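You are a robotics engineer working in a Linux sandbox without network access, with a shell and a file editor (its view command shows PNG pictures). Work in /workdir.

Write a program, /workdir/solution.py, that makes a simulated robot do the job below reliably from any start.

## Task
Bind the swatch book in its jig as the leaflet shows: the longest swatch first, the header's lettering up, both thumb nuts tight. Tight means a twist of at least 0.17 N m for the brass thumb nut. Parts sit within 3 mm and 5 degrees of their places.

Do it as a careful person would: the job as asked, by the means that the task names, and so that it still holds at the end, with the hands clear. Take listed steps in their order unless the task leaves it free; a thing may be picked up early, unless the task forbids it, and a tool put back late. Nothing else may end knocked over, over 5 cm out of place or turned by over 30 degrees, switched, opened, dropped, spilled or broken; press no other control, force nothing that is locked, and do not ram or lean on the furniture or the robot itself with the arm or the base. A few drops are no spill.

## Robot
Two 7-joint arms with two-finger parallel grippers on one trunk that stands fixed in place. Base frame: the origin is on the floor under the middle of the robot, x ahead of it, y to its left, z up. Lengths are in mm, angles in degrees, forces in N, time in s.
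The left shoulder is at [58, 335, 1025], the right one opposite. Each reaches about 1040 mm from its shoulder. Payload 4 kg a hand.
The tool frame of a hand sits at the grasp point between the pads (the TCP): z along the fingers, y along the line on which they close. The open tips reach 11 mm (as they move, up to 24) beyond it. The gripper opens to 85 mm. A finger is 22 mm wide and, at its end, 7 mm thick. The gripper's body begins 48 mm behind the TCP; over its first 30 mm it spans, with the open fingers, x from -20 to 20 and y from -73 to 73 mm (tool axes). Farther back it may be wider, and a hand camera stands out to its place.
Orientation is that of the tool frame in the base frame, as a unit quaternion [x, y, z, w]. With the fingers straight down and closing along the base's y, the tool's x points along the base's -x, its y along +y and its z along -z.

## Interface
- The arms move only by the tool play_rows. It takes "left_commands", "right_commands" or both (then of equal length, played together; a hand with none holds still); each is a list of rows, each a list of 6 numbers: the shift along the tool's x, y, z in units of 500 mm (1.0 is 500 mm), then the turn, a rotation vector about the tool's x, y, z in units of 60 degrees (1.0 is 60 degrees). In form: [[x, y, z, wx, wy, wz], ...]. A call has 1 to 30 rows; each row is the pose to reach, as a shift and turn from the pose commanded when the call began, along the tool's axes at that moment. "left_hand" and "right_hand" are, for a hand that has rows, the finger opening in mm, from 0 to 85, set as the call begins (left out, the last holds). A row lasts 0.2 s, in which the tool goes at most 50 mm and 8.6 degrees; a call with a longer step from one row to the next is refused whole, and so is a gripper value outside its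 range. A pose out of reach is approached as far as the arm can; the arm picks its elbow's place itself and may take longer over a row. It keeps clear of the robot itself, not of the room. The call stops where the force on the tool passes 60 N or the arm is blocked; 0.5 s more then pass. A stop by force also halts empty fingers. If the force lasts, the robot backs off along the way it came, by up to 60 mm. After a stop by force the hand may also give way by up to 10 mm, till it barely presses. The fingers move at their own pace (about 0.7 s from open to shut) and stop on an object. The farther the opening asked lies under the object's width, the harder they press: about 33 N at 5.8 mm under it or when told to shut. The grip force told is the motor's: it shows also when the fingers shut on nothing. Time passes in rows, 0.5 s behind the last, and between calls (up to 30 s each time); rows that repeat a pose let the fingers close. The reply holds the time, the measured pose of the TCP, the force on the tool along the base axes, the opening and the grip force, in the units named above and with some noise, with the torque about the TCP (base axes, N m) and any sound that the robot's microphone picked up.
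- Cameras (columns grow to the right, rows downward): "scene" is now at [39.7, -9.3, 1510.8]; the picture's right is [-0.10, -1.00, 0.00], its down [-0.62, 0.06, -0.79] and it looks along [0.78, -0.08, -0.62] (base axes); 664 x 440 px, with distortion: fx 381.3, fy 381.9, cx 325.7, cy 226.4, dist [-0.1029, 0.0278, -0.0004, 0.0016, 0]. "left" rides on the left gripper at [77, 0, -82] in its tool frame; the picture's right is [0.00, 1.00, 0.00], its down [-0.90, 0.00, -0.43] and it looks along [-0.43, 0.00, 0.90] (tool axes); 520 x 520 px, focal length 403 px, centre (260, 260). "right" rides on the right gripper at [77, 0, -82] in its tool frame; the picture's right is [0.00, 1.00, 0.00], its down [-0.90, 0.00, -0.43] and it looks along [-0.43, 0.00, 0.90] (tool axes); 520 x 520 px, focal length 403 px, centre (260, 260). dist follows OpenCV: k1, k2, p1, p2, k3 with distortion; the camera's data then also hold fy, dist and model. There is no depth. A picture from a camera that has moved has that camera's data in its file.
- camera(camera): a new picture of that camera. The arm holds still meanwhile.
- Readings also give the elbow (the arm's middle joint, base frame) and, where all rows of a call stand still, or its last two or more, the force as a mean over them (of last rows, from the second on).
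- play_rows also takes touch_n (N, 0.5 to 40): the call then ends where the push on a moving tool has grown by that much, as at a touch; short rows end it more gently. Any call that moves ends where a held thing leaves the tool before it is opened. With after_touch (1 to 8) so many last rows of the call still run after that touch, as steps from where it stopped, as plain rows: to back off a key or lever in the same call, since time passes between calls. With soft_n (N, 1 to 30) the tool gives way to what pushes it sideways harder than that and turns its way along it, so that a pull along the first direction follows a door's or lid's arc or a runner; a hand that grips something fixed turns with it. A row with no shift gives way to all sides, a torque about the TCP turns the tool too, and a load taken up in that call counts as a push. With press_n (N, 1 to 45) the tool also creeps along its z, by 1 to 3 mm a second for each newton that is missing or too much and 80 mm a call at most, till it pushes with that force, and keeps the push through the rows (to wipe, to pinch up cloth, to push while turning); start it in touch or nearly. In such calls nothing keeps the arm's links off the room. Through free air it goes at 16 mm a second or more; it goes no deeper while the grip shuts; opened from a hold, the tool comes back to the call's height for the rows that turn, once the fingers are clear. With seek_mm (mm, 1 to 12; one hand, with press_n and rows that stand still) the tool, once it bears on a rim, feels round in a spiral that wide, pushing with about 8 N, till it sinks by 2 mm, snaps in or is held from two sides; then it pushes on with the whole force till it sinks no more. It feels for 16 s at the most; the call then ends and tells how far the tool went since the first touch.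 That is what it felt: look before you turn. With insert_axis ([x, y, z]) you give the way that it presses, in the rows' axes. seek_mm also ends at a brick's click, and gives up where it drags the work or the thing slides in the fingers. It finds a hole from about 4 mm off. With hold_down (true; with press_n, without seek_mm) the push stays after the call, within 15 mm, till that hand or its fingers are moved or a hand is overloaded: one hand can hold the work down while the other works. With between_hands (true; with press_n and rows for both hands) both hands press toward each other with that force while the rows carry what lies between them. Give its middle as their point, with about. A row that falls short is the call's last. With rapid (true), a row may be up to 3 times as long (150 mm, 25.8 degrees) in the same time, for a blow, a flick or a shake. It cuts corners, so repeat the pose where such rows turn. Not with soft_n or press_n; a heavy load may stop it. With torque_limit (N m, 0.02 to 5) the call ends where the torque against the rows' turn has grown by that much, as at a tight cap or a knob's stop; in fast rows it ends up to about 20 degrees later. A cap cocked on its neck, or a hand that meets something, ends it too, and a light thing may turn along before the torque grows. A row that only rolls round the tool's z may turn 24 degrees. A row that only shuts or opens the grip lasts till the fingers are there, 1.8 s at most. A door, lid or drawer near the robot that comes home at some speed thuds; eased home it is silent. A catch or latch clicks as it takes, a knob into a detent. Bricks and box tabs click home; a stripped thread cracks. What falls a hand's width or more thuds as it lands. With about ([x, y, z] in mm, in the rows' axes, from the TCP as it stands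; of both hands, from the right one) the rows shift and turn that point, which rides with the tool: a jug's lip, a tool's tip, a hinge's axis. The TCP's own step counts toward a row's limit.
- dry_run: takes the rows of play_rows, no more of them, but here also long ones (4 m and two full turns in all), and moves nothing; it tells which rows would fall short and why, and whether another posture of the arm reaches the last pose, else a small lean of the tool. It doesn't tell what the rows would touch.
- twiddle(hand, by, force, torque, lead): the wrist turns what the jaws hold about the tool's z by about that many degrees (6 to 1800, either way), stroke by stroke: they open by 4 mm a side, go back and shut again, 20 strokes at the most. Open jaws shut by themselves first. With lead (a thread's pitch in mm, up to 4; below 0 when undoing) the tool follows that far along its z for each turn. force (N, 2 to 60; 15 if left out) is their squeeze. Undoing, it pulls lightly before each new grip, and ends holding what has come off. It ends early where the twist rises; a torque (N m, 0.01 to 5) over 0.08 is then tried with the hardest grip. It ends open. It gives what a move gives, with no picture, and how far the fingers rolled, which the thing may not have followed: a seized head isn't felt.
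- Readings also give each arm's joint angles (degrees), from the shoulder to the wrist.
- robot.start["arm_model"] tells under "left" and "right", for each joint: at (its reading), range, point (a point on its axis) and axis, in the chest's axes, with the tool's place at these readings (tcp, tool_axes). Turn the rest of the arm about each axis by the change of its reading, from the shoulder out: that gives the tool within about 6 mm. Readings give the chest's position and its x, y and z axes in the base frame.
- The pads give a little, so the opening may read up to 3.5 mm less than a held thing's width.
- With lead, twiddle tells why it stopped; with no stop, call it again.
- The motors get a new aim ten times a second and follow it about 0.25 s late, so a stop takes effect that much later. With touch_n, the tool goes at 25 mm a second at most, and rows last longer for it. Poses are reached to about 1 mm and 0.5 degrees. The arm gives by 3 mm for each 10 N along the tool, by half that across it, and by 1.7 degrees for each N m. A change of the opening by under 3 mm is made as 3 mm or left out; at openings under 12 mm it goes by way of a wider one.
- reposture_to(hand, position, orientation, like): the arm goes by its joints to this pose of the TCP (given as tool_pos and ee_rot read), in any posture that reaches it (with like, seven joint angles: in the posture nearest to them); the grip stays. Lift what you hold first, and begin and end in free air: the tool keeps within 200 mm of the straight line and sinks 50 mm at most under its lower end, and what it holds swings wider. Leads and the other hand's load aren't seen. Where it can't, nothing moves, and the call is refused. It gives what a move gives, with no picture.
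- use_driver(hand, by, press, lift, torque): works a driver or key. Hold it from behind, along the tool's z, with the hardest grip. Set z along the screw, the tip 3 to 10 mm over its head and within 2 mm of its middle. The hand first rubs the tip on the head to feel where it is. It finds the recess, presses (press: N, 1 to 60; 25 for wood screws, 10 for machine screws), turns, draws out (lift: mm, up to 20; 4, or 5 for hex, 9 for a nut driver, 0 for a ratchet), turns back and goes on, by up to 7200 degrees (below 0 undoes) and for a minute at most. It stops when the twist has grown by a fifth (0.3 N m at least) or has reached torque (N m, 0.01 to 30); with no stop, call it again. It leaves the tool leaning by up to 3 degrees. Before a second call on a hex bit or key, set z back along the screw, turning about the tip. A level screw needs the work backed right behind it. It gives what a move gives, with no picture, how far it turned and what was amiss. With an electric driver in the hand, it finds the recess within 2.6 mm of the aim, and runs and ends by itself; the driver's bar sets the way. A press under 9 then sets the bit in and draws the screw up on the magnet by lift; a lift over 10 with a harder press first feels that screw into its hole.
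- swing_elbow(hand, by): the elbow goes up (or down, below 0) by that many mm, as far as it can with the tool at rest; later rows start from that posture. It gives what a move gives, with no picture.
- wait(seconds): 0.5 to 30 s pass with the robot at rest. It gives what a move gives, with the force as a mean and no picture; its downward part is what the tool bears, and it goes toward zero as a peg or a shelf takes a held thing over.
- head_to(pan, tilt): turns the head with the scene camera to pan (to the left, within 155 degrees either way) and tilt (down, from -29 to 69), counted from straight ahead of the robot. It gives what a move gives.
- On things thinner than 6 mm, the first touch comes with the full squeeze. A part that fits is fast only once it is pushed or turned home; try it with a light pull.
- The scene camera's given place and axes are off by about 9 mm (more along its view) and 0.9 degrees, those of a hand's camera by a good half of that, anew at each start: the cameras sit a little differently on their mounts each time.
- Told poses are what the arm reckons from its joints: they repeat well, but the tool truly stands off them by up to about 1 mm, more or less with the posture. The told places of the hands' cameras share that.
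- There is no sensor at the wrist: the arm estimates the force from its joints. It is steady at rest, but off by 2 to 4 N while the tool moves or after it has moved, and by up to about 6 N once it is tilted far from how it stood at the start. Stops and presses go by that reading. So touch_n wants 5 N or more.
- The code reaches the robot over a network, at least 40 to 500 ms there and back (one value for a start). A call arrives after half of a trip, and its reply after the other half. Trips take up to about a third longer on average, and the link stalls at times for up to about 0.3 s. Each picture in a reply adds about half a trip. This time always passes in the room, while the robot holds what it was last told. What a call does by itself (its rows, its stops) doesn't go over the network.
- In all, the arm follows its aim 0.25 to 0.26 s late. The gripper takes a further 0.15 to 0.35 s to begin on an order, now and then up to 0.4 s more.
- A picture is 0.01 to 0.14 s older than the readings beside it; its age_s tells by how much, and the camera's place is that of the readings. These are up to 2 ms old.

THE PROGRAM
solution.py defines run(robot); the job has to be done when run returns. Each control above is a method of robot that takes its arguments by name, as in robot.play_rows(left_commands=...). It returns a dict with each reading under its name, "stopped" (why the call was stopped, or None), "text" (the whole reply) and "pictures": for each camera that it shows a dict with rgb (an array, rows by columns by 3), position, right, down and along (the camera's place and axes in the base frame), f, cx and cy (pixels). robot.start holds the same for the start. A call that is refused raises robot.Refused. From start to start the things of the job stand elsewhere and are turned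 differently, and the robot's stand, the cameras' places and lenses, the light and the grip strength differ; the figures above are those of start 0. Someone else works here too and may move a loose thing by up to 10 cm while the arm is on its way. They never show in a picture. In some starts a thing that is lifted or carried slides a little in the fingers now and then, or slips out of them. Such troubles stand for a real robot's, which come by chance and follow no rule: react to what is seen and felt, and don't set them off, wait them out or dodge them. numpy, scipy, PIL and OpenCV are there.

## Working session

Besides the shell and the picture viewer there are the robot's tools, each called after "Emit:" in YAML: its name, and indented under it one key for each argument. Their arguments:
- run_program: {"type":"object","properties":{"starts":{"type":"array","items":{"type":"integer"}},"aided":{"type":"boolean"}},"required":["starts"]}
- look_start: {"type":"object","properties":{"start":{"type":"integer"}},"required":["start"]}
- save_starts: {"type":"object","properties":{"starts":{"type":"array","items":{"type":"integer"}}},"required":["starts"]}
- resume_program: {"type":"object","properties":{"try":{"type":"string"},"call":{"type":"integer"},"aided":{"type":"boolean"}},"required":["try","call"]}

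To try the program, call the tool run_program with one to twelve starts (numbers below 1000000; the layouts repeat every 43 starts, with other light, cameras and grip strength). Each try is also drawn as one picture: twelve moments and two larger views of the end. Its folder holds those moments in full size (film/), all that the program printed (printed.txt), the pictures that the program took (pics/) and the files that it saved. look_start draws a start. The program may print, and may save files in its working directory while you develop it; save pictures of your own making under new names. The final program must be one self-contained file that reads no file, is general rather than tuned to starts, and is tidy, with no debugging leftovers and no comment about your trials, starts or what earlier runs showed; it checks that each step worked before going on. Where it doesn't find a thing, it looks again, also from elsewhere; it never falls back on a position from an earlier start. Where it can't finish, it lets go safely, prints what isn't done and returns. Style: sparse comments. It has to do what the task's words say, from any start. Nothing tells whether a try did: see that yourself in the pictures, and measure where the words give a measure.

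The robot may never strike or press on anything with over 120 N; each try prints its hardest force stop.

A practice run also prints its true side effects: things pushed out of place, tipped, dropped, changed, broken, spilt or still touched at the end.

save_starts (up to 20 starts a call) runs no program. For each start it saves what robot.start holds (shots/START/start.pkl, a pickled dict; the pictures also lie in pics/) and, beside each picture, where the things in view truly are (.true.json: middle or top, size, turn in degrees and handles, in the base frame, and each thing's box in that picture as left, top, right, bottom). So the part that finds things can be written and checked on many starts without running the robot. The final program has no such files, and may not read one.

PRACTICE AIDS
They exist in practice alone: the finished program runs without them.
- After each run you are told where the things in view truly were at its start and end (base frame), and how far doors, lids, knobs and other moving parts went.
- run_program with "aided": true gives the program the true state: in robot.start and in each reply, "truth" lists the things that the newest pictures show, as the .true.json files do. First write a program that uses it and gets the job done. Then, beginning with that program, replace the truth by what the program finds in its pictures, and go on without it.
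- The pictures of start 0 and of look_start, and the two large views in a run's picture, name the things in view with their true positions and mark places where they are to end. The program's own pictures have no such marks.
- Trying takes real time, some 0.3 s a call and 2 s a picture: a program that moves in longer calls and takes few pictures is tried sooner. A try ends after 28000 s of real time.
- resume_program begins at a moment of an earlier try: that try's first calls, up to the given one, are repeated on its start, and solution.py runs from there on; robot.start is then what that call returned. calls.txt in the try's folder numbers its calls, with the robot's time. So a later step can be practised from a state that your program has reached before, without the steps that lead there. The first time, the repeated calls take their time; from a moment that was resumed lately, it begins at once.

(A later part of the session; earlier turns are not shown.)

```bash
cd /workdir && cat src/e_job.py src/f_plates.py
```

```text
# ---------------------------------------------------------------- the job

PLATE_OPENING, NUT_SIZE, NUT_OPENING = 68, 25, 38
SQUEEZE = 7.0
TWIST = 0.21


class Job:
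    def __init__(self, robot):
        self.robot = robot
        self.left, self.right = self.arms = [Arm(robot, 'left'), Arm(robot, 'right')]
        self.calibrated = set()
        self.board = self.book = None
        self.views = []
        self.loose, self.rests, self.nuts = {}, None, []
        self.stack, self.capped = [], []
        self.stale = True

    # ------------------------------------------------------------ looking

    def use(self, arm):
        """Parks the other arm."""
        other = self.left if arm is self.right else self.right
        if gap(other.state, other.park[:3, 3]) > 20:
            other.travel(other.park)
        return arm

    def look(self, target, far, arm=None, **how):
        for arm in [arm] if arm else sorted(self.arms, key=lambda a: gap(a.shoulder, target)):
            T = arm.viewpoint(target, far, **how)
            if T is not None:
                self.use(arm).travel(T, 85)
                if arm not in self.calibrated and arm.calibrate():
                    self.calibrated.add(arm)
                return [arm.picture()] if arm in self.calibrated else []
        return []

    def sight_board(self):
        for arm in self.arms:
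            arm.travel(arm.park)
        shifts = grid(span(300, 12), span(480, 12), [0])
        for head in (None, (0, 45), (25, 45), (-25, 45)):
            if head:
                self.robot.head_to(pan=head[0], tilt=head[1])
            v = View(self.robot.camera(camera='scene')['pictures']['scene'])
            T, score = max((find_board([v], level([700, 0, z], 90), shifts, span(20, 10), 16) for z in range(650, 900, 50)),
                           key=lambda found: found[1])
            if score > 0.6:
                return T
        raise Trouble('the jig is not to be seen')

    def sweep(self, board, places):
        """Pictures from above of these places on the jig, one arm after the other."""
        targets = sorted(apply(board, [[*p, 0] for p in places]), key=lambda t: -round(t[1] / 80))
        return [v for t in targets for v in self.look(t, 310, heading=0)]

    def survey(self, wide=False):
        board = self.sight_board() if self.board is None else self.board
        if self.board is None:
            for arm in self.arms:
                arm.floor = board[2, 3] + 150
        places = [(along, across) for along in (285, 95, -95, -285) for across in (0, 150)]
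        if wide:
            places += [(along, across) for along in (380, 190, 0, -190, -380) for across in (-110, 75, 280)]
            places += [(along, across) for along in (470, -470) for across in (-20, 150)]
        self.views = views = self.sweep(board, places)
        if self.board is None:
            board, _ = find_board(views, board, grid(span(48, 8), span(48, 8), span(60, 15)), span(6, 3), 8)
            board, _ = find_board(views, board, grid(span(9, 3), span(9, 3), span(12, 4)), span(1.5, 1.5), 3)
            board = fit(each(views, BOARD.outline), board, [5, 5, 8, 0.01, 0.01, 2], (10, 6, 4, 2.5, 2))
            self.book = find_back(views, board)
            if support(views, BOARD.outline, board, 3) < 0.5 or self.book is None:
                raise Trouble('the jig with the back in it was not made out')
            self.board = board
        for arm in self.arms:
            arm.floor = board[2, 3] + 100
        P = apply(board, grid(span(330, 10), span(140, 10), [0]))
        for arm in self.arms:
            seen = [v.colour(P)[v.sees(P)] for v in views if v.arm is arm]
            if seen:
                arm.ground = np.median(np.vstack(seen), 0)
        self.loose = find_plates(views, board, [p for p in PLATES if p not in self.stack])
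        if self.rests is None:
            self.rests = [p.box(raised(T, -p.thick)) for p, T in self.loose.items()]
        self.nuts = []
        for v in views:
            for place in self.brass_in(v):
                if all(gap(place, T[:3, 3]) > 18 for T in self.nuts):
                    self.nuts.append(frame(place))
        self.stale = False
        note('survey', vec(board), vec(self.book), {p.length: vec(T) for p, T in self.loose.items()}, [T[:3, 3] for T in self.nuts])  #D

    def brass_in(self, v):
        """Places of loose nuts in this view."""
        hulls = [apply(self.book, grid((-45, 45), (-16, 16), (self.height, POST_HEIGHT + 10)))] if self.capped else []
        hulls += [apply(T, p.rim[:, :3]) for p, T in self.loose.items()]
        places = [v.on_plane(v.project(p), self.ground_under(p) + 10)
                  for p in find_brass(v.without(hulls, 1), v.arm.ground, self.board[2, 3] + 8)]
        return [p for p in places if np.all(abs(apply(inv(self.board), p)[:2]) < [520, 400])]

    def ground_under(self, p):
        on_board = np.all(abs(apply(inv(self.board), p)[:2]) < [BOARD.length / 2 + 3, BOARD.width / 2 + 3])
        return self.board[2, 3] - (0 if on_board else BOARD.thick)

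    def find(self, present):
        """Looks over the bench, and again more widely, till present() holds."""
        if self.stale or not present():
            self.survey()
        if not present():
            self.survey(wide=True)
        if not present():
            raise Trouble('it is not to be seen')

    # ------------------------------------------------------------ room for the hand

    @property
    def height(self):
        return sum(p.thick for p in self.stack)

    def obstacles(self, skip=None):
        boxes = [(self.book @ frame([BACK.head - BACK.length / 2, 0, -4]), np.array([140, 43, 4]))]
        boxes += [(self.book @ frame(c + POST_HEIGHT / 2 * UP), np.array([3, 3, POST_HEIGHT / 2]), 3) for c in HOLES]
        boxes += [p.box(raised(self.book, sum(q.thick for q in self.stack[:i + 1]))) for i, p in enumerate(self.stack)]
        boxes += [(self.book @ frame(HOLES[i] + (self.height + 10) * UP), np.array([12.5, 12.5, 10]), 12.5) for i in self.capped]
        boxes += [p.box(T) for p, T in self.loose.items() if p is not skip]
        boxes += [(T @ frame(-UP), np.array([14, 14, 9]), 14) for T in self.nuts if T is not skip]
        return boxes

    def room(self, tool, opening, size, boxes):
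        """How near the hand comes to things as it shuts; below 0 if it meets the bench or the jig."""
        P = apply(tool, np.vstack([hand_points(opening), hand_points(size)]))
        P = P[P[:, 2] < self.board[2, 3] + 85]
        if not len(P):
            return 50.0
        if P[:, 2].min() < self.board[2, 3] - BOARD.thick - 0.8 or distance(P, *BOARD.box(raised(self.board, -0.8), 10)) < 0:
            return -1.0
        return min(distance(P, *box) for box in boxes)

    def free_spots(self, half):
        """Places on the bench before the jig that the pictures show to be bare so far round."""
        for wide in (False, True):
            if wide:
                self.survey(wide=True)
            spots = []
            for across, along in itertools.product((205, 235, 265), span(240, 40)):
                T = self.board @ frame([along, across + half[1], -BOARD.thick])
                P = apply(T, grid(span(half[0] + 20, 4), span(half[1] + 20, 4), [0]))
                bare, seen = np.ones(len(P), bool), np.zeros(len(P), bool)
                for v in self.views:
                    d, shown = v.colour(P) - v.arm.ground, v.sees(P)
                    bare &= ~shown | (d[:, 0] - d[:, 2] < -0.3)
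                    seen |= shown
                if seen.mean() > 0.95 and bare.mean() > 0.998:
                    spots.append(T)
            if spots:
                return spots
        raise Trouble('there is no bare place to set it down')

    def first_feasible(self, plans, poses):
        for plan in sorted(plans, key=lambda plan: plan[0])[:40:3]:
            if self.use(plan[1]).could_visit(poses(plan)):
                return plan[1:]
        return None

    # ------------------------------------------------------------ taking and leaving

    def take(self, arm, tool, opening, size):
        arm.move(raised(tool, 16), 20.0, opening=opening)
        arm.move(tool, 3.0, touch_n=9)
        if arm.tool[2, 3] - tool[2, 3] > 3:
            raise Trouble('the fingers met something')
        arm.set_fingers(size - SQUEEZE)
        if not size - 3.5 < arm.read('width') < size + 3:
            raise Trouble('the fingers did not get it')
        arm.held = size
        arm.move(raised(arm.aim, 12), 4.0)
        arm.move(raised(arm.aim, max(arm.floor - 15 - arm.state[2], 10)), 20.0)

    def let_go(self, arm, opening, lift=60):
        arm.held = None
        arm.set_fingers(opening)
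        arm.move(raised(arm.aim, 12), 6.0)
        up = arm.state + [0, 0, lift - 12, 0, 0, 0]
        arm.play([arm.within_reach(s) for s in arm.line(arm.state, up, 25.0)])

    def set_down(self, arm, tool, opening):
        arm.travel(raised(tool, 30))
        arm.move(tool, 3.0, touch_n=7)
        self.let_go(arm, opening)

    def recover(self):
        """Leaves whatever is in the fingers on the bench and lifts the hands clear."""
        self.stale = True
        for arm in self.arms:
            arm.rest()
            arm.resync()
            if arm.held:
                arm.move(raised(arm.aim, max(arm.floor - arm.state[2], 1)), 10.0)
                spot = apply(self.board, [arm.sign * 60, 235, 5])
                tool = frame(spot, attitude(70, arm.state[4], arm.state[5]))
                arm.travel(raised(tool, 50))
                arm.move(raised(tool, -15), 3.0, touch_n=7)
            if arm.held or arm.state[2] < arm.floor - 5:
                self.let_go(arm, min(85, arm.read('width') + 12), max(arm.floor - arm.state[2], 20))

    # ------------------------------------------------------------ swatches and header

    def plate_plans(self, plate, goals, ways=(0,), limit=125):
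        """Grips that reach the plate and a goal, as (cost, arm, grip in the plate's frame, the plate's pose, goal)."""
        boxes = self.obstacles(plate)
        T = self.loose[plate]
        poses = [T, T @ level((0, 0, 0), 180)] if plate is HEADER else [T]
        plans = []
        for T, way, s, pitch in itertools.product(poses, ways, range(25, min(plate.length - 14, limit), 10), range(0, 61, 5)):
            for depth in (plate.thick + 1.5, plate.thick - 0.8):
                grip = pinch(np.array([plate.head - s, 0, 0]), way, pitch, plate.width, depth)
                options = [(arm, G) for arm in self.arms if arm.reaches(T @ grip) for G in goals if arm.reaches(G @ grip)]
                room = self.room(T @ grip, PLATE_OPENING, plate.width, boxes) if options else 0
                if room > 1.5 and (depth < plate.thick or self.room(raised(T @ grip, -2), PLATE_OPENING, plate.width, boxes) > 0):
                    cost = ((s - 65) / 40) ** 2 + ((pitch - 30) / 20) ** 2 + 10 / room
                    plans += [(cost + max(arm.stretch(T @ grip) - 700, 0) / 60 + max(arm.stretch(G @ grip) - 700, 0) / 40,
                               arm, grip, T, G) for arm, G in options]
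                    break
        return plans

    def choose(self, plans):
        return self.first_feasible(plans, lambda plan: [pose @ plan[2] for pose in plan[3:]])

    def seats(self, plate):
        G = raised(self.book, self.height + plate.thick)
        return [G, G @ level((0, 0, 0), 180)] if plate is HEADER else [G]

    def take_plate(self, plate, arm, grip, T):
        self.use(arm).travel(raised(T @ grip, 70), 85)
        v = arm.picture()
        now = refit_plate([v], plate, snap([v], plate.edges, T, grid(span(6, 1), span(6, 1), [0])))
        note('hover', plate.name, vec(inv(T) @ now), support([v], plate.edges, now), v=v, draw=[(now, plate.edges)])  #D
        if support([v], plate.edges, now) < 0.55 or plate_score([v], HEADER, now) < 0 or gap(now[:3, 3], T[:3, 3]) > 8:
            raise Trouble('it is no longer where it was')
        self.take(arm, now @ grip, PLATE_OPENING, plate.width)
        del self.loose[plate]

    def plate_in_hand(self, arm, plate, hold):
        """The plate's pose in the tool frame, given the last known one, and the view that shows it."""
        arm.rest()
        v = arm.picture()
        T = arm.tool @ hold
        tries = [fit([(v, plate.edges)], T, [3, 1, 2, 0.5, 2, 2], (12, 8, 5, 3, 2, 1.5))]
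        if support([v], plate.edges, tries[0]) < 0.8:
            pivot = frame(apply(arm.tool, [0, 0, 14]), T[:3, :3])
            for swing in span(24, 4):
                start = pivot @ nudge([0, 0, 0, 0, swing, 0]) @ inv(pivot) @ T
                start = snap([v], plate.edges, start, grid(span(16, 2), [0], span(8, 2)) @ start[:3, :3].T, 1.5)
                tries.append(fit([(v, plate.edges)], start, [3, 1, 3, 1, 4, 2], (8, 5, 3, 2, 1.5)))
        T = max(tries, key=lambda T: support([v], plate.edges, T) + support([v], plate.holes, T))
        note('hand', plate.name, vec(inv(arm.tool @ hold) @ T), support([v], plate.edges, T), support([v], plate.holes, T), v=v, draw=[(T, plate.edges)])  #D
        if support([v], plate.edges, T) < 0.5:
            raise Trouble('it is not made out in the fingers')
        return inv(arm.tool) @ T, v

    def find_posts(self, v, posts=HOLES):
        """Updates the book's pose, which has a little play in the jig."""
        def edges(eye):
            return post_edges(eye, self.height, posts)

        T = snap([v], edges, self.book, grid(span(4, 0.5), span(4, 0.5), [0]))
        T = fit([(v, edges)], T, [2, 2, 0.7, 0.01, 0.01, 1 if len(posts) > 1 else 0.01], (5, 3, 2, 1.5))
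        quality = min(support([v], lambda eye: post_edges(eye, self.height, [c]), T) for c in posts)
        note('posts', vec(inv(self.book) @ T), quality, v=v, draw=[(T, edges)])  #D
        if quality > 0.45:
            self.book = T
        return quality > 0.45

    def thread_on(self, plate, arm, hold, turned):
        """Brings the holes over the posts and lowers the plate to just above its seat."""
        def tool_for(z, shift=(0, 0, 0)):
            return frame(shift) @ raised(self.book, z + plate.thick) @ turned @ inv(hold)

        for attempt in range(5):
            side = self.book[:3, 1] * np.sign(self.book[:3, 1] @ (arm.shoulder - self.book[:3, 3]))
            ahead = (self.book @ turned)[:3, 0]
            lead = apply(inv(hold), [0, 0, 20])[0] - HOLES[1, 0]
            shift = side * (44 + 4 * attempt) - ahead * max(lead + 35, 10)
            if attempt == 0:
                arm.travel(tool_for(POST_HEIGHT + 14, shift))
            else:
                arm.move(tool_for(POST_HEIGHT + 14, shift), 20.0, 4.0)
            hold, v = self.plate_in_hand(arm, plate, hold)
            rim = plate.rim[:, :3]
            if not self.find_posts(v.without([apply(arm.tool @ hold, np.vstack([rim, rim - plate.thick * UP]))], 4)):
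                continue
            arm.move(tool_for(POST_HEIGHT + 10), 15.0, 4.0)
            hold, _ = self.plate_in_hand(arm, plate, hold)
            arm.place_exactly(tool_for(POST_HEIGHT + 3))
            note('over', vec(inv(tool_for(POST_HEIGHT + 3)) @ arm.tool), arm.read('contact_force'))  #D
            arm.move(tool_for(POST_HEIGHT - 8), 1.5, free=False, touch_n=6)
            hold, _ = self.plate_in_hand(arm, plate, hold)
            holes = apply(inv(self.book) @ arm.tool @ hold, HOLES - plate.thick * UP)
            note('entered', holes, arm.read('contact_force'))  #D
            if holes[:, 2].max() < POST_HEIGHT - 3.5:
                pads = apply(inv(hold), hand_points(plate.width))[:, 2].min()
                drop = max(-pads - plate.thick + 0.5, 1.0) if not self.stack else 1.0
                now = inv(self.book) @ arm.tool @ hold
                end = raised(arm.aim, self.height + drop + plate.thick - now[2, 3])
                arm.move(end, 4.0, free=False, touch_n=10)
                note('lowered', vec(inv(end) @ arm.tool), arm.read('contact_force'))  #D
                return
            arm.move(raised(arm.aim, POST_HEIGHT + 14 - holes[:, 2].min()), 5.0)
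        raise Trouble('the holes did not go over the posts')

    def is_seated(self, plate, arm, G):
        arm.rest()
        v = arm.picture()
        T = refit_plate([v], plate, snap([v], plate.edges, G, grid(span(4, 1), span(4, 1), span(3, 1.5))))
        off = inv(G) @ T
        note('seated', plate.name, vec(off), support([v], plate.edges, T), v=v, draw=[(T, plate.edges)])  #D
        return support([v], plate.edges, T) > 0.5 and gap(off[:3, 3], (0, 0)) < 3 and abs(off[2, 3]) < 2.5 and tilt(T) < 2

    def shift_plate(self, plate):
        """Sets the plate down on the bench where a hand can take it well."""
        start = self.loose[plate]
        spots = [raised(T, plate.thick) @ frame([plate.length / 2 - plate.head, 0, 0])
                 for T in self.free_spots((plate.length / 2, plate.width / 2 + 15))]
        goals = [G for G in spots if gap(G[:3, 3], start[:3, 3]) > 30]
        for G in sorted(goals, key=lambda G: abs(G[1, 3] - self.book[1, 3] + 60) + 2 * (self.book[0, 3] - G[0, 3]))[:12]:
            plan = self.choose(self.plate_plans(plate, [G], (0, 180), plate.length))
            if plan:
                arm, grip, T, G = plan
                self.take_plate(plate, arm, grip, T)
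                self.set_down(arm, raised(G, 2) @ grip, PLATE_OPENING)
                self.loose[plate] = G
                return
        raise Trouble('it is out of reach')

    def lay(self, plate):
        self.find(lambda: plate in self.loose)
        plan = self.choose(self.plate_plans(plate, self.seats(plate)))
        if not plan:
            self.shift_plate(plate)
            plan = self.choose(self.plate_plans(plate, self.seats(plate)))
        if not plan:
            raise Trouble('it is out of reach')
        arm, grip, T, G = plan
        note('plan', plate.name, arm.side, vec(grip)[:3], angles(grip[:3, :3], 0))  #D
        turned = level((0, 0, 0), 180 * (G[:3, 0] @ self.book[:3, 0] < 0))
        self.take_plate(plate, arm, grip, T)
        self.thread_on(plate, arm, inv(grip), turned)
        self.let_go(arm, PLATE_OPENING, 70)
        if not self.is_seated(plate, arm, raised(self.book, self.height + plate.thick) @ turned):
            raise Trouble('it does not lie flat on the stack')
        self.stack.append(plate)
```

```bash
cd /workdir && cat src/g_nuts.py src/h_run.py dev/hook.py dev/build.sh dev/lib.py dev/show.py
```

```text
    # ------------------------------------------------------------ thumb nuts

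    def inspect_nut(self, known):
        """Looks at a nut from two sides and gives its pose."""
        place = known[:3, 3]
        views = self.look(place, 185)
        if views:
            arm = views[0].arm
            near = [p for p in self.brass_in(views[0]) if gap(p, place) < 20]
            if near:
                place = min(near, key=lambda p: gap(p, place))
                views += self.look(place, 185, arm, heading=arm.azimuth(place) - 50 * arm.sign, pitch=0)
                T, score = find_nut(views, [arm.ground] * len(views), place)
                note('nut', T is not None and (T[:3, 3], tilt(T)), score, v=views[-1], draw=[(T, nut_edges)])  #D
                if score > 0.35:
                    T = frame(T[:3, 3]) if tilt(T) < 9 else T
                    self.nuts = [T if n is known else n for n in self.nuts]
                    return T
        self.nuts = [n for n in self.nuts if n is not known]
        return None

    def nut_grips(self, T):
        """Grips across the disc, as (cost, arm, tool pose)."""
        boxes = self.obstacles(T) + self.rests
        way = bearing(T[:3, 2])
        headings = range(-180, 180, 10) if tilt(T) < 9 or tilt(T) > 171 else (way, way + 180)
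        grips = []
        for heading, pitch in itertools.product(headings, range(-25, 61, 5)):
            for depth in (8.5, 7, 5.5, 4):
                tool = pinch(T[:3, 3], heading, pitch, NUT_SIZE, depth)
                arms = [arm for arm in self.arms if arm.reaches(tool)]
                room = self.room(raised(tool, -2), NUT_OPENING, NUT_SIZE, boxes) if arms else 0
                if room > 0.5:
                    cost = 6 / room + max(7 - depth, 0) + (max(-pitch, 0) / 10) ** 2
                    grips += [(cost + ((wrap(heading - arm.azimuth(T[:3, 3]))) / 100) ** 2, arm, tool) for arm in arms]
                    break
        return grips

    def nut_goal(self, arm, hold, place, leans):
        """The tool's pose that stands the held nut upright at this place, or as near it as leans allow, and what tilt is left."""
        axis = hold[:3, 2]
        wanted = np.degrees(np.arctan2(axis[0], -axis[2]))
        pitch = np.clip(wanted, *leans)
        for turn in (0, -20, 20, -40, 40, -60, 60, -90, 90, -120, 120):
            R = attitude(arm.azimuth(place) + turn, pitch)
            tool = frame(place - R @ hold[:3, 3], R)
            if arm.reaches(tool):
                return tool, abs(wanted - pitch)
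        return None, 180

    def take_nut(self, arm, tool, T):
        """Takes the nut after a last look, and gives its pose in the tool frame."""
        self.use(arm).travel(raised(tool, 60), 60)
        v = arm.picture()
        now = snap([v], nut_edges, T, grid(span(5, 0.7), span(5, 0.7), [0]))
        now = fit([(v, nut_edges)], now, [2, 2, 0.7, 0.01, 0.01, 0.01], (5, 3, 2))
        note('nut hover', now[:3, 3] - T[:3, 3], nut_score([v], [arm.ground], now), v=v, draw=[(now, nut_edges)])  #D
        if nut_score([v], [arm.ground], now) < 0.25:
            raise Trouble('it is no longer where it was')
        self.take(arm, now @ inv(T) @ tool, NUT_OPENING, NUT_SIZE)
        self.nuts = [n for n in self.nuts if n is not T]
        return inv(tool) @ T

    def nut_in_hand(self, arm, hold):
        arm.rest()
        v = arm.picture()
        axis = unit(hold[:3, 2] * [1, 0, 1])
        hold = frame(hold[:3, 3] * [1, 0, 1], np.array([np.cross([0, 1, 0], axis), [0, 1, 0], axis]).T)
        tries = []
        for swing in (0, -10, 10, -20, 20):
            T = arm.tool @ hold @ nudge([0, 0, 0, 0, swing, 0])
            T = snap([v], nut_edges, T, grid(span(7, 0.7), [0], span(6, 1.5)) @ T[:3, :3].T)
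            T = fit([(v, nut_edges)], T, [2, 0.2, 2, 0.2, 4, 0.01], (6, 4, 3, 2, 1.5))
            tries.append((support([v], nut_edges, T) - abs(swing) / 200, T))
        quality, T = max(tries, key=lambda t: t[0])
        note('nut hand', vec(inv(arm.tool @ hold) @ T), quality, v=v, draw=[(T, nut_edges)])  #D
        if quality < 0.4:
            raise Trouble('the nut is not made out in the fingers')
        return inv(arm.tool) @ T, v

    def post_top(self, i):
        return apply(self.book, HOLES[i] + POST_HEIGHT * UP)

    def stand_up(self, T, grips):
        """Turns the nut toward upright and sets it down on the bench."""
        spots = [apply(S, 13 * UP) for S in self.free_spots((25, 25))]
        spot = min(spots, key=lambda p: gap(p, T[:3, 3]))
        plans = []
        for cost, arm, tool in grips:
            goal, left = self.nut_goal(arm, inv(tool) @ T, spot, (-25, 60))
            if goal is not None and (left < 22 or tilt(T) > 135 and abs(left - 90) < 15):
                plans.append((cost + (left if left < 22 else abs(left - 90)) / 5, arm, tool, goal))
        plan = self.first_feasible(plans, lambda plan: plan[2:])
        if not plan:
            raise Trouble('the nut cannot be set upright')
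        arm, tool, goal = plan
        hold = self.take_nut(arm, tool, T)
        low = min(np.vstack([apply(goal, hand_points(NUT_SIZE))] + nut_hulls(goal @ hold))[:, 2])
        self.set_down(arm, raised(goal, self.ground_under(spot) + 1.0 - low), NUT_OPENING)
        self.nuts.append(frame(spot))

    def start_nut(self, i):
        """Sets a nut on this post."""
        for _ in range(8):
            self.find(lambda: self.nuts)
            T = self.inspect_nut(min(self.nuts, key=lambda n: gap(n[:3, 3], self.post_top(i))))
            if T is None:
                continue
            grips, plans = self.nut_grips(T), []
            for cost, arm, tool in grips:
                goal, left = self.nut_goal(arm, inv(tool) @ T, self.post_top(i) + 4 * UP, (5, 50))
                if left < 1:
                    plans.append((cost + ((angles(goal[:3, :3], 0)[1] - 25) / 15) ** 2, arm, tool, goal))
            plan = self.first_feasible(plans, lambda plan: plan[2:])
            if plan:
                break
            self.stand_up(T, grips)
        else:
            raise Trouble('no nut could be taken')
        arm, tool, goal = plan
        note('nut plan', arm.side, arm.state_of(tool), arm.state_of(goal))  #D
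        hold = self.take_nut(arm, tool, T)

        def tool_for(z, shift=(0, 0, 0)):
            tool, left = self.nut_goal(arm, hold, self.post_top(i) + (z + 9) * UP, (0, 58))
            if left > 3:
                raise Trouble('the nut has turned in the fingers')
            return frame(shift) @ tool

        for attempt in range(5):
            behind = -toward(arm.azimuth(self.post_top(i))) * (30 + 3 * attempt)
            arm.travel(tool_for(12, behind)) if attempt == 0 else arm.move(tool_for(12, behind), 15.0, 4.0)
            hold, v = self.nut_in_hand(arm, hold)
            if not self.find_posts(v.without(nut_hulls(arm.tool @ hold), 4), HOLES[i:i + 1]):
                continue
            arm.move(tool_for(8), 15.0, 4.0)
            hold, _ = self.nut_in_hand(arm, hold)
            arm.place_exactly(tool_for(2.5))
            arm.move(tool_for(-6), 1.0, free=False, touch_n=6)
            hold, _ = self.nut_in_hand(arm, hold)
            sunk = self.post_top(i)[2] + 9 - (arm.tool @ hold)[2, 3]
            note('nut down', sunk, arm.read('contact_force'))  #D
            if sunk > 2.8:
                self.let_go(arm, NUT_OPENING, 30)
                self.capped.append(i)
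                return
            arm.move(raised(arm.aim, 12), 4.0)
        raise Trouble('the nut did not go onto the post')

    def nut_on_post(self, arm, i, z):
        """The middle of the nut on this post, from above."""
        arm.rest()
        v = arm.picture()
        T = frame(apply(self.book, HOLES[i] + z * UP))
        T = snap([v], nut_edges, T, grid(span(4, 0.5), span(4, 0.5), span(6, 1.5)))
        T = fit([(v, nut_edges)], T, [2, 2, 3, 0.01, 0.01, 0.01], (5, 3, 2, 1.5))
        note('nut on post', apply(inv(self.book), T[:3, 3]) - HOLES[i], support([v], nut_edges, T), v=v, draw=[(T, nut_edges)])  #D
        if nut_score([v], [arm.ground], T) < 0.25:
            self.capped.remove(i)
            raise Trouble('the nut is not on its post')
        return T[:3, 3]

    def stroke_plan(self, centre):
        """The arm, pitch and headings for the longest strokes round the post."""
        plans = []
        for arm, pitch, half in itertools.product(self.arms, (15, 20, 25, 30, 35, 40), (30, 40, 50, 60, 70)):
            mid = arm.azimuth(centre)
            if all(arm.reaches(pinch(centre, mid + s * half, pitch, NUT_SIZE, 7), 35) for s in (-1, 1)):
                plans.append((pitch - half + gap(arm.shoulder, centre) / 20, arm, pitch, mid + half, mid - half))
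        if not plans:
            raise Trouble('the post is out of reach')
        return min(plans, key=lambda plan: plan[0])[1:]

    def is_tight(self, arm, centre):
        """Has the wrist try the twist, with the hand as upright as it reaches."""
        tool = next(T for T in (frame(centre - R @ [0, 0, tip_reach(NUT_SIZE) - 4.5], R)
                                for R in (attitude(arm.azimuth(centre), pitch) for pitch in range(0, 41, 2)))
                    if arm.reaches(T, 5))
        arm.move(tool)
        arm.last = self.robot.twiddle(hand=arm.side, by=15, lead=1.0, torque=TWIST)
        arm.resync()
        note('twiddle', arm.state, [l for l in arm.last['text'].split('\n') if not l.startswith(('left', 'right', 'chest', 'head'))])  #D
        return 'rose to the torque' in arm.last['text']

    def tighten(self, i):
        if i not in self.capped:
            self.start_nut(i)
        seated = self.height + 9
        arm, pitch, first, last = self.stroke_plan(self.post_top(i))
        note('strokes', arm.side, pitch, first, last)  #D

        def grip(heading, lift=0.0):
            return arm.state_of(pinch(centre + lift * UP, heading, pitch, NUT_SIZE, 7))

        def arc(a, b, turn):
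            return [grip(h) for h in np.linspace(a, b, int(abs(b - a) / turn) + 2)[1:]]

        centre = apply(self.book, HOLES[i] + (seated + 6) * UP)
        self.use(arm).travel(pinch(centre + 30 * UP, (first + last) / 2, pitch, NUT_SIZE, 7), 60)
        for _ in range(8):
            centre = self.nut_on_post(arm, i, centre[2] - self.book[2, 3])
            left = centre[2] - self.book[2, 3] - seated
            arm.play(arm.line(arm.state, grip(first, 30)), NUT_OPENING)
            arm.play(arm.line(arm.state, grip(first), 6.0))
            for _ in range(int(np.clip(round(left * 360 / (first - last)) + 1, 2, 9))):
                arm.play(arc(arm.state[3], first, 16.0), rapid=True)
                arm.set_fingers(NUT_SIZE - 6.5)
                if abs(arm.read('width') - NUT_SIZE) > 3:
                    raise Trouble('the fingers missed the nut')
                centre[2] = max(centre[2] - (first - last) / 360, self.book[2, 3] + seated)
                arm.play(arc(first, last, 8.0), free=False)
                arm.set_fingers(NUT_OPENING)
            arm.play(arc(last, (first + last) / 2, 8.0))
            tight = centre[2] - self.book[2, 3] < seated + 0.5 and self.is_tight(arm, centre)
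            arm.play(arm.line(arm.state, grip((first + last) / 2), 5.0), NUT_OPENING)
            arm.play(arm.line(arm.state, grip((first + last) / 2, 30), 10.0), 60)
            if tight and self.nut_on_post(arm, i, seated)[2] - self.book[2, 3] < seated + 2:
                return
        raise Trouble('the nut did not come tight')

    # ------------------------------------------------------------ all steps

    def manage(self, step, tries=6):
        """Gives None once the step is done, else the last trouble."""
        for _ in range(tries):
            try:
                return step()
            except (Trouble, self.robot.Refused) as error:
                trouble = error
                note('TROUBLE', error)  #D
            self.calm()
        return trouble

    def calm(self):
        for _ in range(3):
            try:
                return self.recover()
            except (Trouble, self.robot.Refused):
                continue


def run(robot):
    job = Job(robot)
    steps = [(f'lay the {plate.name}', functools.partial(job.lay, plate)) for plate in PLATES]
    steps += [(f'tighten the {which} nut', functools.partial(job.tighten, i)) for i, which in enumerate(('outer', 'inner'))]
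    for k, (_, step) in enumerate(steps):
        trouble = job.manage(step)
        if trouble:
            print('Not done:', ', '.join(name for name, _ in steps[k:]), f'({trouble}).')
            break
    else:
        print('The swatch book is bound and both nuts are tight.')
    job.manage(lambda: [arm.travel(arm.park) for arm in job.arms] and None, 2)


# ---- development only
import pickle, time, traceback
np.set_printoptions(precision=2, suppress=True, linewidth=250)
_N = dict(k=0, robot=None, f=None, views=[])
def vec(M): return np.r_[M[:3,3],Rot.from_matrix(M[:3,:3]).as_rotvec(degrees=True)]
class Spy:
    def __init__(s, r): s.r = r; s.start = r.start; s.Refused = r.Refused; s.n = 0; s.t = 0; s.truth = None; s.log = []
    def __getattr__(s, name):
        def call(**k):
            s.n += 1
            rep = getattr(s.r, name)(**k); s.t = rep.get('time', s.t)
            if name == 'camera': s.truth = rep.get('truth')
            for l in rep['text'].split('\n'):
                if l.startswith('sound') or 'microphone' in l: note('SOUND', l)
            return rep
        return call
def note(tag, *a, v=None, draw=None):
    R = _N['robot']
    if R is None: return
    txt = ' '.join(f'{x:.2f}' if isinstance(x, float) else str(x).replace('\n', '').replace('array', '') for x in a)
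    if v is not None:
        _N['k'] += 1; txt += f" [v{_N['k']}]"
        items = [(T, e(v.eye(T))) for T, e in draw if T is not None]
        pickle.dump(dict(tag=tag, rgb=v.rgb.astype(np.uint8), cam=v.cam, free=v.free, f=v.f, c=v.c, items=items, truth=R.truth, tool=v.arm.tool, ground=v.arm.ground, width=v.arm.read('width')), open(f"v{_N['k']}.pkl", 'wb'))
    _N['f'].write(f'{R.n} t{R.t:.0f} {tag}: {txt}\n'); _N['f'].flush()
_run = run
def run(robot):
    _N['robot'] = Spy(robot); _N['f'] = open('out.txt', 'w')
    try: _run(_N['robot'])
    except Exception:
        _N['f'].write(traceback.format_exc()); _N['f'].flush(); print(traceback.format_exc()[-400:])
#!/bin/bash
cd /workdir
if [ "$1" = final ]; then cat src/*.py | grep -v '#D$' > solution.py; else cat src/*.py dev/hook.py $1 > solution.py; fi
python -m py_compile solution.py && wc -l solution.py
import glob,sys
exec(compile(''.join(open(_f).read() for _f in sorted(glob.glob('/workdir/src/*.py'))),'src','exec'))
def note(*a,**k): pass
from data import load,STARTS
from PIL import Image
def draw(v,items,k=2,box=None):
    im=cv2.resize((255*(v.rgb/255)**.7).astype(np.uint8),None,fx=k,fy=k,interpolation=cv2.INTER_CUBIC)
    for T,edges,col in items:
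        E=edges(apply(inv(T),v.cam[:3,3])) if callable(edges) else edges
        for u in v.project(apply(T,E[:,:3])):
            cv2.circle(im,tuple(int(round(a)) for a in ((u+.5)*k-.5)*16),12,col,-1,cv2.LINE_AA,4)
    if box is not None:
        c,h=box; c=np.clip(np.round(c).astype(int),h,520-h); im=im[(c[1]-h)*k:(c[1]+h)*k,(c[0]-h)*k:(c[0]+h)*k]
    return im
def sheet(ims,cols,out='/tmp/m.png'):
    h=max(i.shape[0] for i in ims); w=max(i.shape[1] for i in ims)
    W=np.zeros((h*((len(ims)+cols-1)//cols),w*cols,3),np.uint8)
    for j,i in enumerate(ims): W[h*(j//cols):h*(j//cols)+i.shape[0],w*(j%cols):w*(j%cols)+i.shape[1]]=i
    Image.fromarray(W).save(out)
def toolpose(d):
    h=d['hand']; return frame(d['last'][h+'_tool_pos'],Rot.from_quat(d['last'][h+'_ee_rot']).as_matrix())
def ext(w): return 11 + np.sqrt(57.5**2 - (37-(85-w)/2)**2) - 44
def tr(d,name): return [t for t in d['truth'] if t['name'].startswith(name)]
np.set_printoptions(precision=2,suppress=True,linewidth=200)
import pickle,functools
@functools.cache
def seat(s,h):
    S=pickle.load(open(f'/workdir/shots/{s}/start.pkl','rb'))
    return inv(frame(S[h+'_tool_pos'],Rot.from_quat(S[h+'_ee_rot']).as_matrix()))@View(S['pictures'][h]).cam
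def vec(M): return np.r_[M[:3,3],Rot.from_matrix(M[:3,:3]).as_rotvec(degrees=True)]
def shot(d,s,eyes):
    v=View(d['pic']); h=d['hand']; tool=toolpose(d); v.cam=tool@eyes[s,h]
    return v.without([apply(tool,H) for H in finger_hulls(d['last'][h+'_width'])])

class _A: pass
def loadv(run,k):
    d=pickle.load(open(f'/workdir/runs/{run}/v{k}.pkl','rb')); c=d['cam']
    v=View(dict(rgb=d['rgb'],position=c[:3,3],right=c[:3,0],down=c[:3,1],along=c[:3,2],f=d['f'][0],cx=d['c'][0]+.5,cy=d['c'][1]+.5)); v.free=d['free']; v.d=d
    v.arm=_A(); v.arm.ground=d['ground']; v.arm.tool=d['tool']
    return v
from lib import *
# show.py cols zoom half run:k,k ...
cols,k,half=int(sys.argv[1]),int(sys.argv[2]),int(sys.argv[3]); ims=[]
for a in sys.argv[4:]:
    r,ks=a.split(':')
    for n in ks.split(','):
        v=loadv(r,n); items=[(T,E,(0,255,0)) for T,E in v.d['items']]
        c=np.mean(v.project(apply(items[0][0],items[0][1][:,:3])),0) if items else np.array([260,260])
        im=draw(v,items,k,(c,half) if half else None).copy(); cv2.putText(im,f"{r[4:]} {n} {v.d['tag']}",(4,16),0,.55,(255,255,255),1); ims.append(im)
sheet(ims,cols)
```

```bash
cd /workdir && cut -c1-330 runs/010_start0/out.txt | tail -n 45; echo ------; cut -c1-300 runs/010_start4/out.txt | tail -n 60
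```

```text
286 t442 lowered: [ 0.34  0.3  -0.14  0.07  0.09  0.08] [2.8, 0.1, 3.2]
291 t447 seated: 120 mm swatch [-0.43 -0.36  1.03  0.    0.    0.13] 0.91 [v30]
293 t453 dry: every row is in reach
293 t453 plan: header left [-35.06   0.    12.14] [ 0. 40. -0.]
295 t457 hover: header [-1.35  1.12  1.48  0.   -0.   -0.14] 0.94 [v31]
303 t469 hand: header [ 0.6  -0.03 -1.25 -0.07 -0.03 -0.27] 0.96 0.92 [v32]
303 t469 posts: [ 0.26  0.36  0.06  0.    0.   -0.26] 0.73 [v33]
306 t472 hand: header [-0.18 -0.35  2.25  0.01  2.37  0.32] 0.78 0.75 [v34]
308 t475 over: [-0.17 -0.05 -0.07 -0.04  0.19 -0.29] [2.2, 0.7, -0.4]
311 t478 hand: header [ 0.58  0.14 -0.98  0.16  0.26  0.03] 0.86 0.83 [v35]
311 t478 entered: [[-28.93   0.15  34.88] [ 28.07  -0.12  35.53]] [0.6, 1.8, 1.3]
312 t480 lowered: [ 2.41 -0.26 -2.46 -0.35 -0.24  0.28] [-0.5, 2.5, 4.6]
317 t485 seated: header [ 0.34  0.18  2.17 -0.   -0.   -0.75] 0.88 [v36]
322 t497 nut: (([ 649.19, -123.5 ,  760.35]), np.float64(0.6386015388204338)) 0.79 [v37]
323 t497 dry: every row is in reach
323 t497 nut plan: right [ 646.6  -124.44  779.81   20.     25.      0.  ] [778.49  74.27 827.05  29.36  25.     0.  ]
325 t504 nut hover: [-0.84  0.91 -0.02] 0.91 [v38]
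333 t516 nut hand: [ 0.67  0.03 -0.65 -0.    0.36  0.  ] 0.87 [v39]
333 t516 posts: [-0.19 -0.05  0.    0.   -0.   -0.  ] 0.54 [v40]
336 t520 nut hand: [ 1.03  0.06 -2.17 -0.01 -4.73 -0.  ] 0.88 [v41]
341 t526 nut hand: [-0.7   0.04  1.27 -0.01  6.87  0.  ] 0.89 [v42]
341 t526 nut down: 1.95 [0.1, -1.4, 2.5]
345 t530 nut hand: [-0.09 -0.    0.38 -0.   -1.1  -0.  ] 0.79 [v43]
345 t530 posts: [ 0.2  -0.19 -0.   -0.    0.    0.  ] 0.68 [v44]
348 t533 nut hand: [ 1.28  0.05 -1.96 -0.01 -9.19 -0.  ] 0.89 [v45]
358 t544 nut hand: [  0.93  -0.02  -1.16   0.   -10.66   0.  ] 0.86 [v46]
358 t544 nut down: 4.82 [0.6, -1.8, 3.0]
361 t548 strokes: left 20 40.57 -79.43
363 t558 stop: left ['left hand out of reach, approached as far as the arm can: row 18 (row 18: joint 1 at its end (1 is at the shoulder); short by 6.0 mm and 0.0 degrees)']
363 t558 TROUBLE: a pose was out of reach
365 t561 strokes: left 20 40.57 -79.43
366 t562 stop: left ['left hand out of reach, approached as far as the arm can: row 1 (row 1: joint 1 at its end (1 is at the shoulder); short by 6.0 mm and 0.0 degrees)']
366 t562 TROUBLE: a pose was out of reach
368 t564 strokes: left 20 40.57 -79.43
369 t565 stop: left ['left hand out of reach, approached as far as the arm can: row 1 (row 1: joint 1 at its end (1 is at the shoulder); short by 5.0 mm and 0.0 degrees)']
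369 t565 TROUBLE: a pose was out of reach
371 t567 strokes: left 20 40.57 -79.43
372 t568 stop: left ['left hand out of reach, approached as far as the arm can: row 1 (row 1: joint 1 at its end (1 is at the shoulder); short by 5.0 mm and 0.0 degrees)']
372 t568 TROUBLE: a pose was out of reach
374 t571 strokes: left 20 40.57 -79.43
375 t572 stop: left ['left hand out of reach, approached as far as the arm can: row 1 (row 1: joint 1 at its end (1 is at the shoulder); short by 5.0 mm and 0.0 degrees)']
375 t572 TROUBLE: a pose was out of reach
377 t574 strokes: left 20 40.57 -79.43
378 t575 stop: left ['left hand out of reach, approached as far as the arm can: row 1 (row 1: joint 1 at its end (1 is at the shoulder); short by 5.0 mm and 0.0 degrees)']
378 t575 TROUBLE: a pose was out of reach
------
133 t185 posts: [-0.09 -0.05  0.13 -0.   -0.   -0.01] 0.83 [v21]
136 t188 hand: 120 mm swatch [ 0.05 -0.02  0.    0.07  0.26  0.06] 0.90 0.85 [v22]
143 t195 over: [ 0.1   0.43  0.07  0.16 -0.07  0.06] [-0.1, -0.9, -1.8]
146 t198 hand: 120 mm swatch [ 0.01 -0.01  0.01  0.05  0.    0.01] 0.89 0.84 [v23]
146 t198 entered: [[ 29.71   0.32  37.38] [-27.29   0.3   36.86]] [-1.5, -0.8, -1.9]
147 t200 lowered: [ 1.36 -0.07 -2.    0.02  0.27 -0.07] [-1.1, -0.8, 2.7]
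152 t205 seated: 120 mm swatch [-0.27 -0.04  0.43  0.   -0.    0.06] 0.96 [v24]
154 t210 dry: every row is in reach
154 t210 plan: header left [-22.95   0.    12.61] [ 0. 30. -0.]
156 t214 hover: header [-0.39  0.43 -0.84  0.   -0.    0.16] 0.87 [v25]
164 t225 hand: header [0.59 0.07 0.53 0.03 1.17 0.24] 0.85 0.77 [v26]
164 t225 posts: [1.15 0.3  0.13 0.   0.   0.02] 0.80 [v27]
167 t228 hand: header [-0.05  0.01  0.02  0.03 -0.12  0.  ] 0.86 0.75 [v28]
174 t235 over: [ 0.52 -0.54 -0.54 -0.07  0.05  0.42] [0.5, 1.6, -0.1]
177 t238 hand: header [ 0.14 -0.21 -0.04  0.05  0.47  0.08] 0.90 0.83 [v29]
177 t238 entered: [[-28.66   0.9   35.51] [ 28.34   0.6   35.92]] [0.7, 0.7, 1.3]
178 t240 lowered: [ 0.41  0.16 -0.15 -0.5   0.05  0.14] [1.1, 0.4, 1.5]
183 t244 seated: header [-0.65 -0.19  1.72  0.    0.    0.22] 0.83 [v30]
188 t256 nut: (([557.77, -76.26, 761.25]), np.float64(3.7637766571997724)) 0.81 [v31]
189 t256 dry: every row is in reach
189 t256 nut plan: right [554.53 -76.83 779.21  10.    25.     0.  ] [727.22  24.12 825.81  27.96  25.     0.  ]
191 t262 nut hover: [-0.55  0.34 -0.35] 0.86 [v32]
199 t274 nut hand: [ 0.83 -0.01 -1.38  0.    1.96 -0.  ] 0.87 [v33]
199 t274 posts: [-0.6   0.63  0.01 -0.   -0.    0.  ] 0.93 [v34]
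202 t276 nut hand: [-0.21  0.01  0.65 -0.   -0.5  -0.  ] 0.91 [v35]
212 t286 nut hand: [ 2.12  0.01 -3.81 -0.   -8.59 -0.  ] 0.82 [v36]
212 t286 nut down: 9.32 [-0.8, 0.2, -0.9]
215 t290 strokes: left 15 45.51 -94.49
219 t300 nut on post: [ 1.28  0.97 44.75] 0.96 [v37]
256 t397 twiddle: [727.2   26.4  821.9  -39.26   4.26   1.03] ['time: 396.9', 'fingers rolled: 15.0', 'strokes: 1']
260 t401 nut on post: [ 1.87  1.61 42.76] 0.95 [v38]
277 t444 twiddle: [727.    27.3  822.   -39.52   4.04   0.96] ['time: 443.6', 'fingers rolled: 15.0', 'strokes: 1']
281 t447 nut on post: [ 1.99  2.12 41.26] 0.98 [v39]
294 t479 twiddle: [725.9   28.1  821.1  -39.53   3.86   0.78] ['time: 478.9', 'fingers rolled: 15.0', 'strokes: 1']
298 t483 nut on post: [ 2.16  1.68 40.92] 0.97 [v40]
311 t516 twiddle: [726.9   27.9  821.6  -39.53   3.72   0.85] ['time: 516.2', 'fingers rolled: 15.0', 'strokes: 1']
315 t520 nut on post: [ 2.31  2.08 39.58] 0.98 [v41]
328 t558 twiddle: [726.2   28.1  821.7  -28.01   3.97   0.16] ['time: 558.0', 'fingers rolled: 1.0', 'strokes: 2', 'stopped: the twist at the wrist rose to the torque asked for']
332 t562 nut on post: [ 2.15  1.56 39.22] 0.94 [v42]
337 t573 nut: (([ 568.66, -206.14,  761.35]), np.float64(2.0351033795374045)) 0.87 [v43]
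339 t579 dry: every row is in reach
339 t579 nut plan: left [ 566.13 -204.02  779.31  -40.     25.      0.  ] [726.59 -30.37 825.82 -28.4   25.     0.  ]
341 t585 nut hover: [ 0.17  0.62 -0.3 ] 0.80 [v44]
349 t596 nut hand: [-0.14 -0.04 -1.72 -0.    1.89  0.  ] 0.96 [v45]
349 t596 posts: [ 1.6  -0.36 -0.01 -0.    0.   -0.  ] 0.86 [v46]
352 t599 nut hand: [-0.06 -0.04  0.06 -0.    0.88  0.  ] 0.97 [v47]
362 t610 nut hand: [  1.98  -0.03  -3.11   0.   -10.54   0.  ] 0.88 [v48]
362 t610 nut down: 8.73 [0.3, -0.9, 0.4]
365 t613 strokes: right 15 94.10 -45.90
369 t624 nut on post: [-1.36  1.74 45.4 ] 0.94 [v49]
410 t732 twiddle: [727.8  -32.7  821.5    9.22   3.76   0.96] ['time: 731.6', 'fingers rolled: 15.0', 'strokes: 1']
414 t735 nut on post: [-2.64  2.58 41.66] 0.93 [v50]
427 t767 twiddle: [727.   -34.   821.6    9.07   1.64   0.44] ['time: 766.8', 'fingers rolled: 15.0', 'strokes: 1']
431 t771 nut on post: [-3.64  2.94 41.03] 0.93 [v51]
444 t804 twiddle: [726.3  -34.7  820.9    9.07   1.65   0.56] ['time: 803.8', 'fingers rolled: 15.0', 'strokes: 1']
448 t808 nut on post: [-3.84  2.95 40.18] 0.97 [v52]
461 t842 twiddle: [726.2  -34.4  821.7    8.96   2.11   0.52] ['time: 842.5', 'fingers rolled: 15.0', 'strokes: 1']
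465 t847 nut on post: [-3.62  3.16 39.55] 0.89 [v53]
478 t885 twiddle: [725.9  -33.9  821.    19.92   2.11   0.09] ['time: 885.4', 'fingers rolled: 1.0', 'strokes: 2', 'stopped: the twist at the wrist rose to the torque asked for']
482 t890 nut on post: [-3.18  2.1  39.48] 0.90 [v54]
```

View /workdir/start0/pics/000_scene.png

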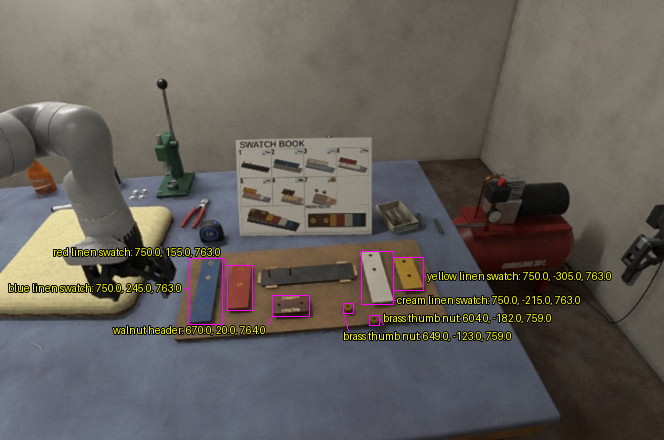

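```bash
cd /workdir/dev && python show.py 4 3 65 010_start0:39,41,42,43,45,46 010_start4:33,35,36,45,47,48
```

```text
(no output)
```

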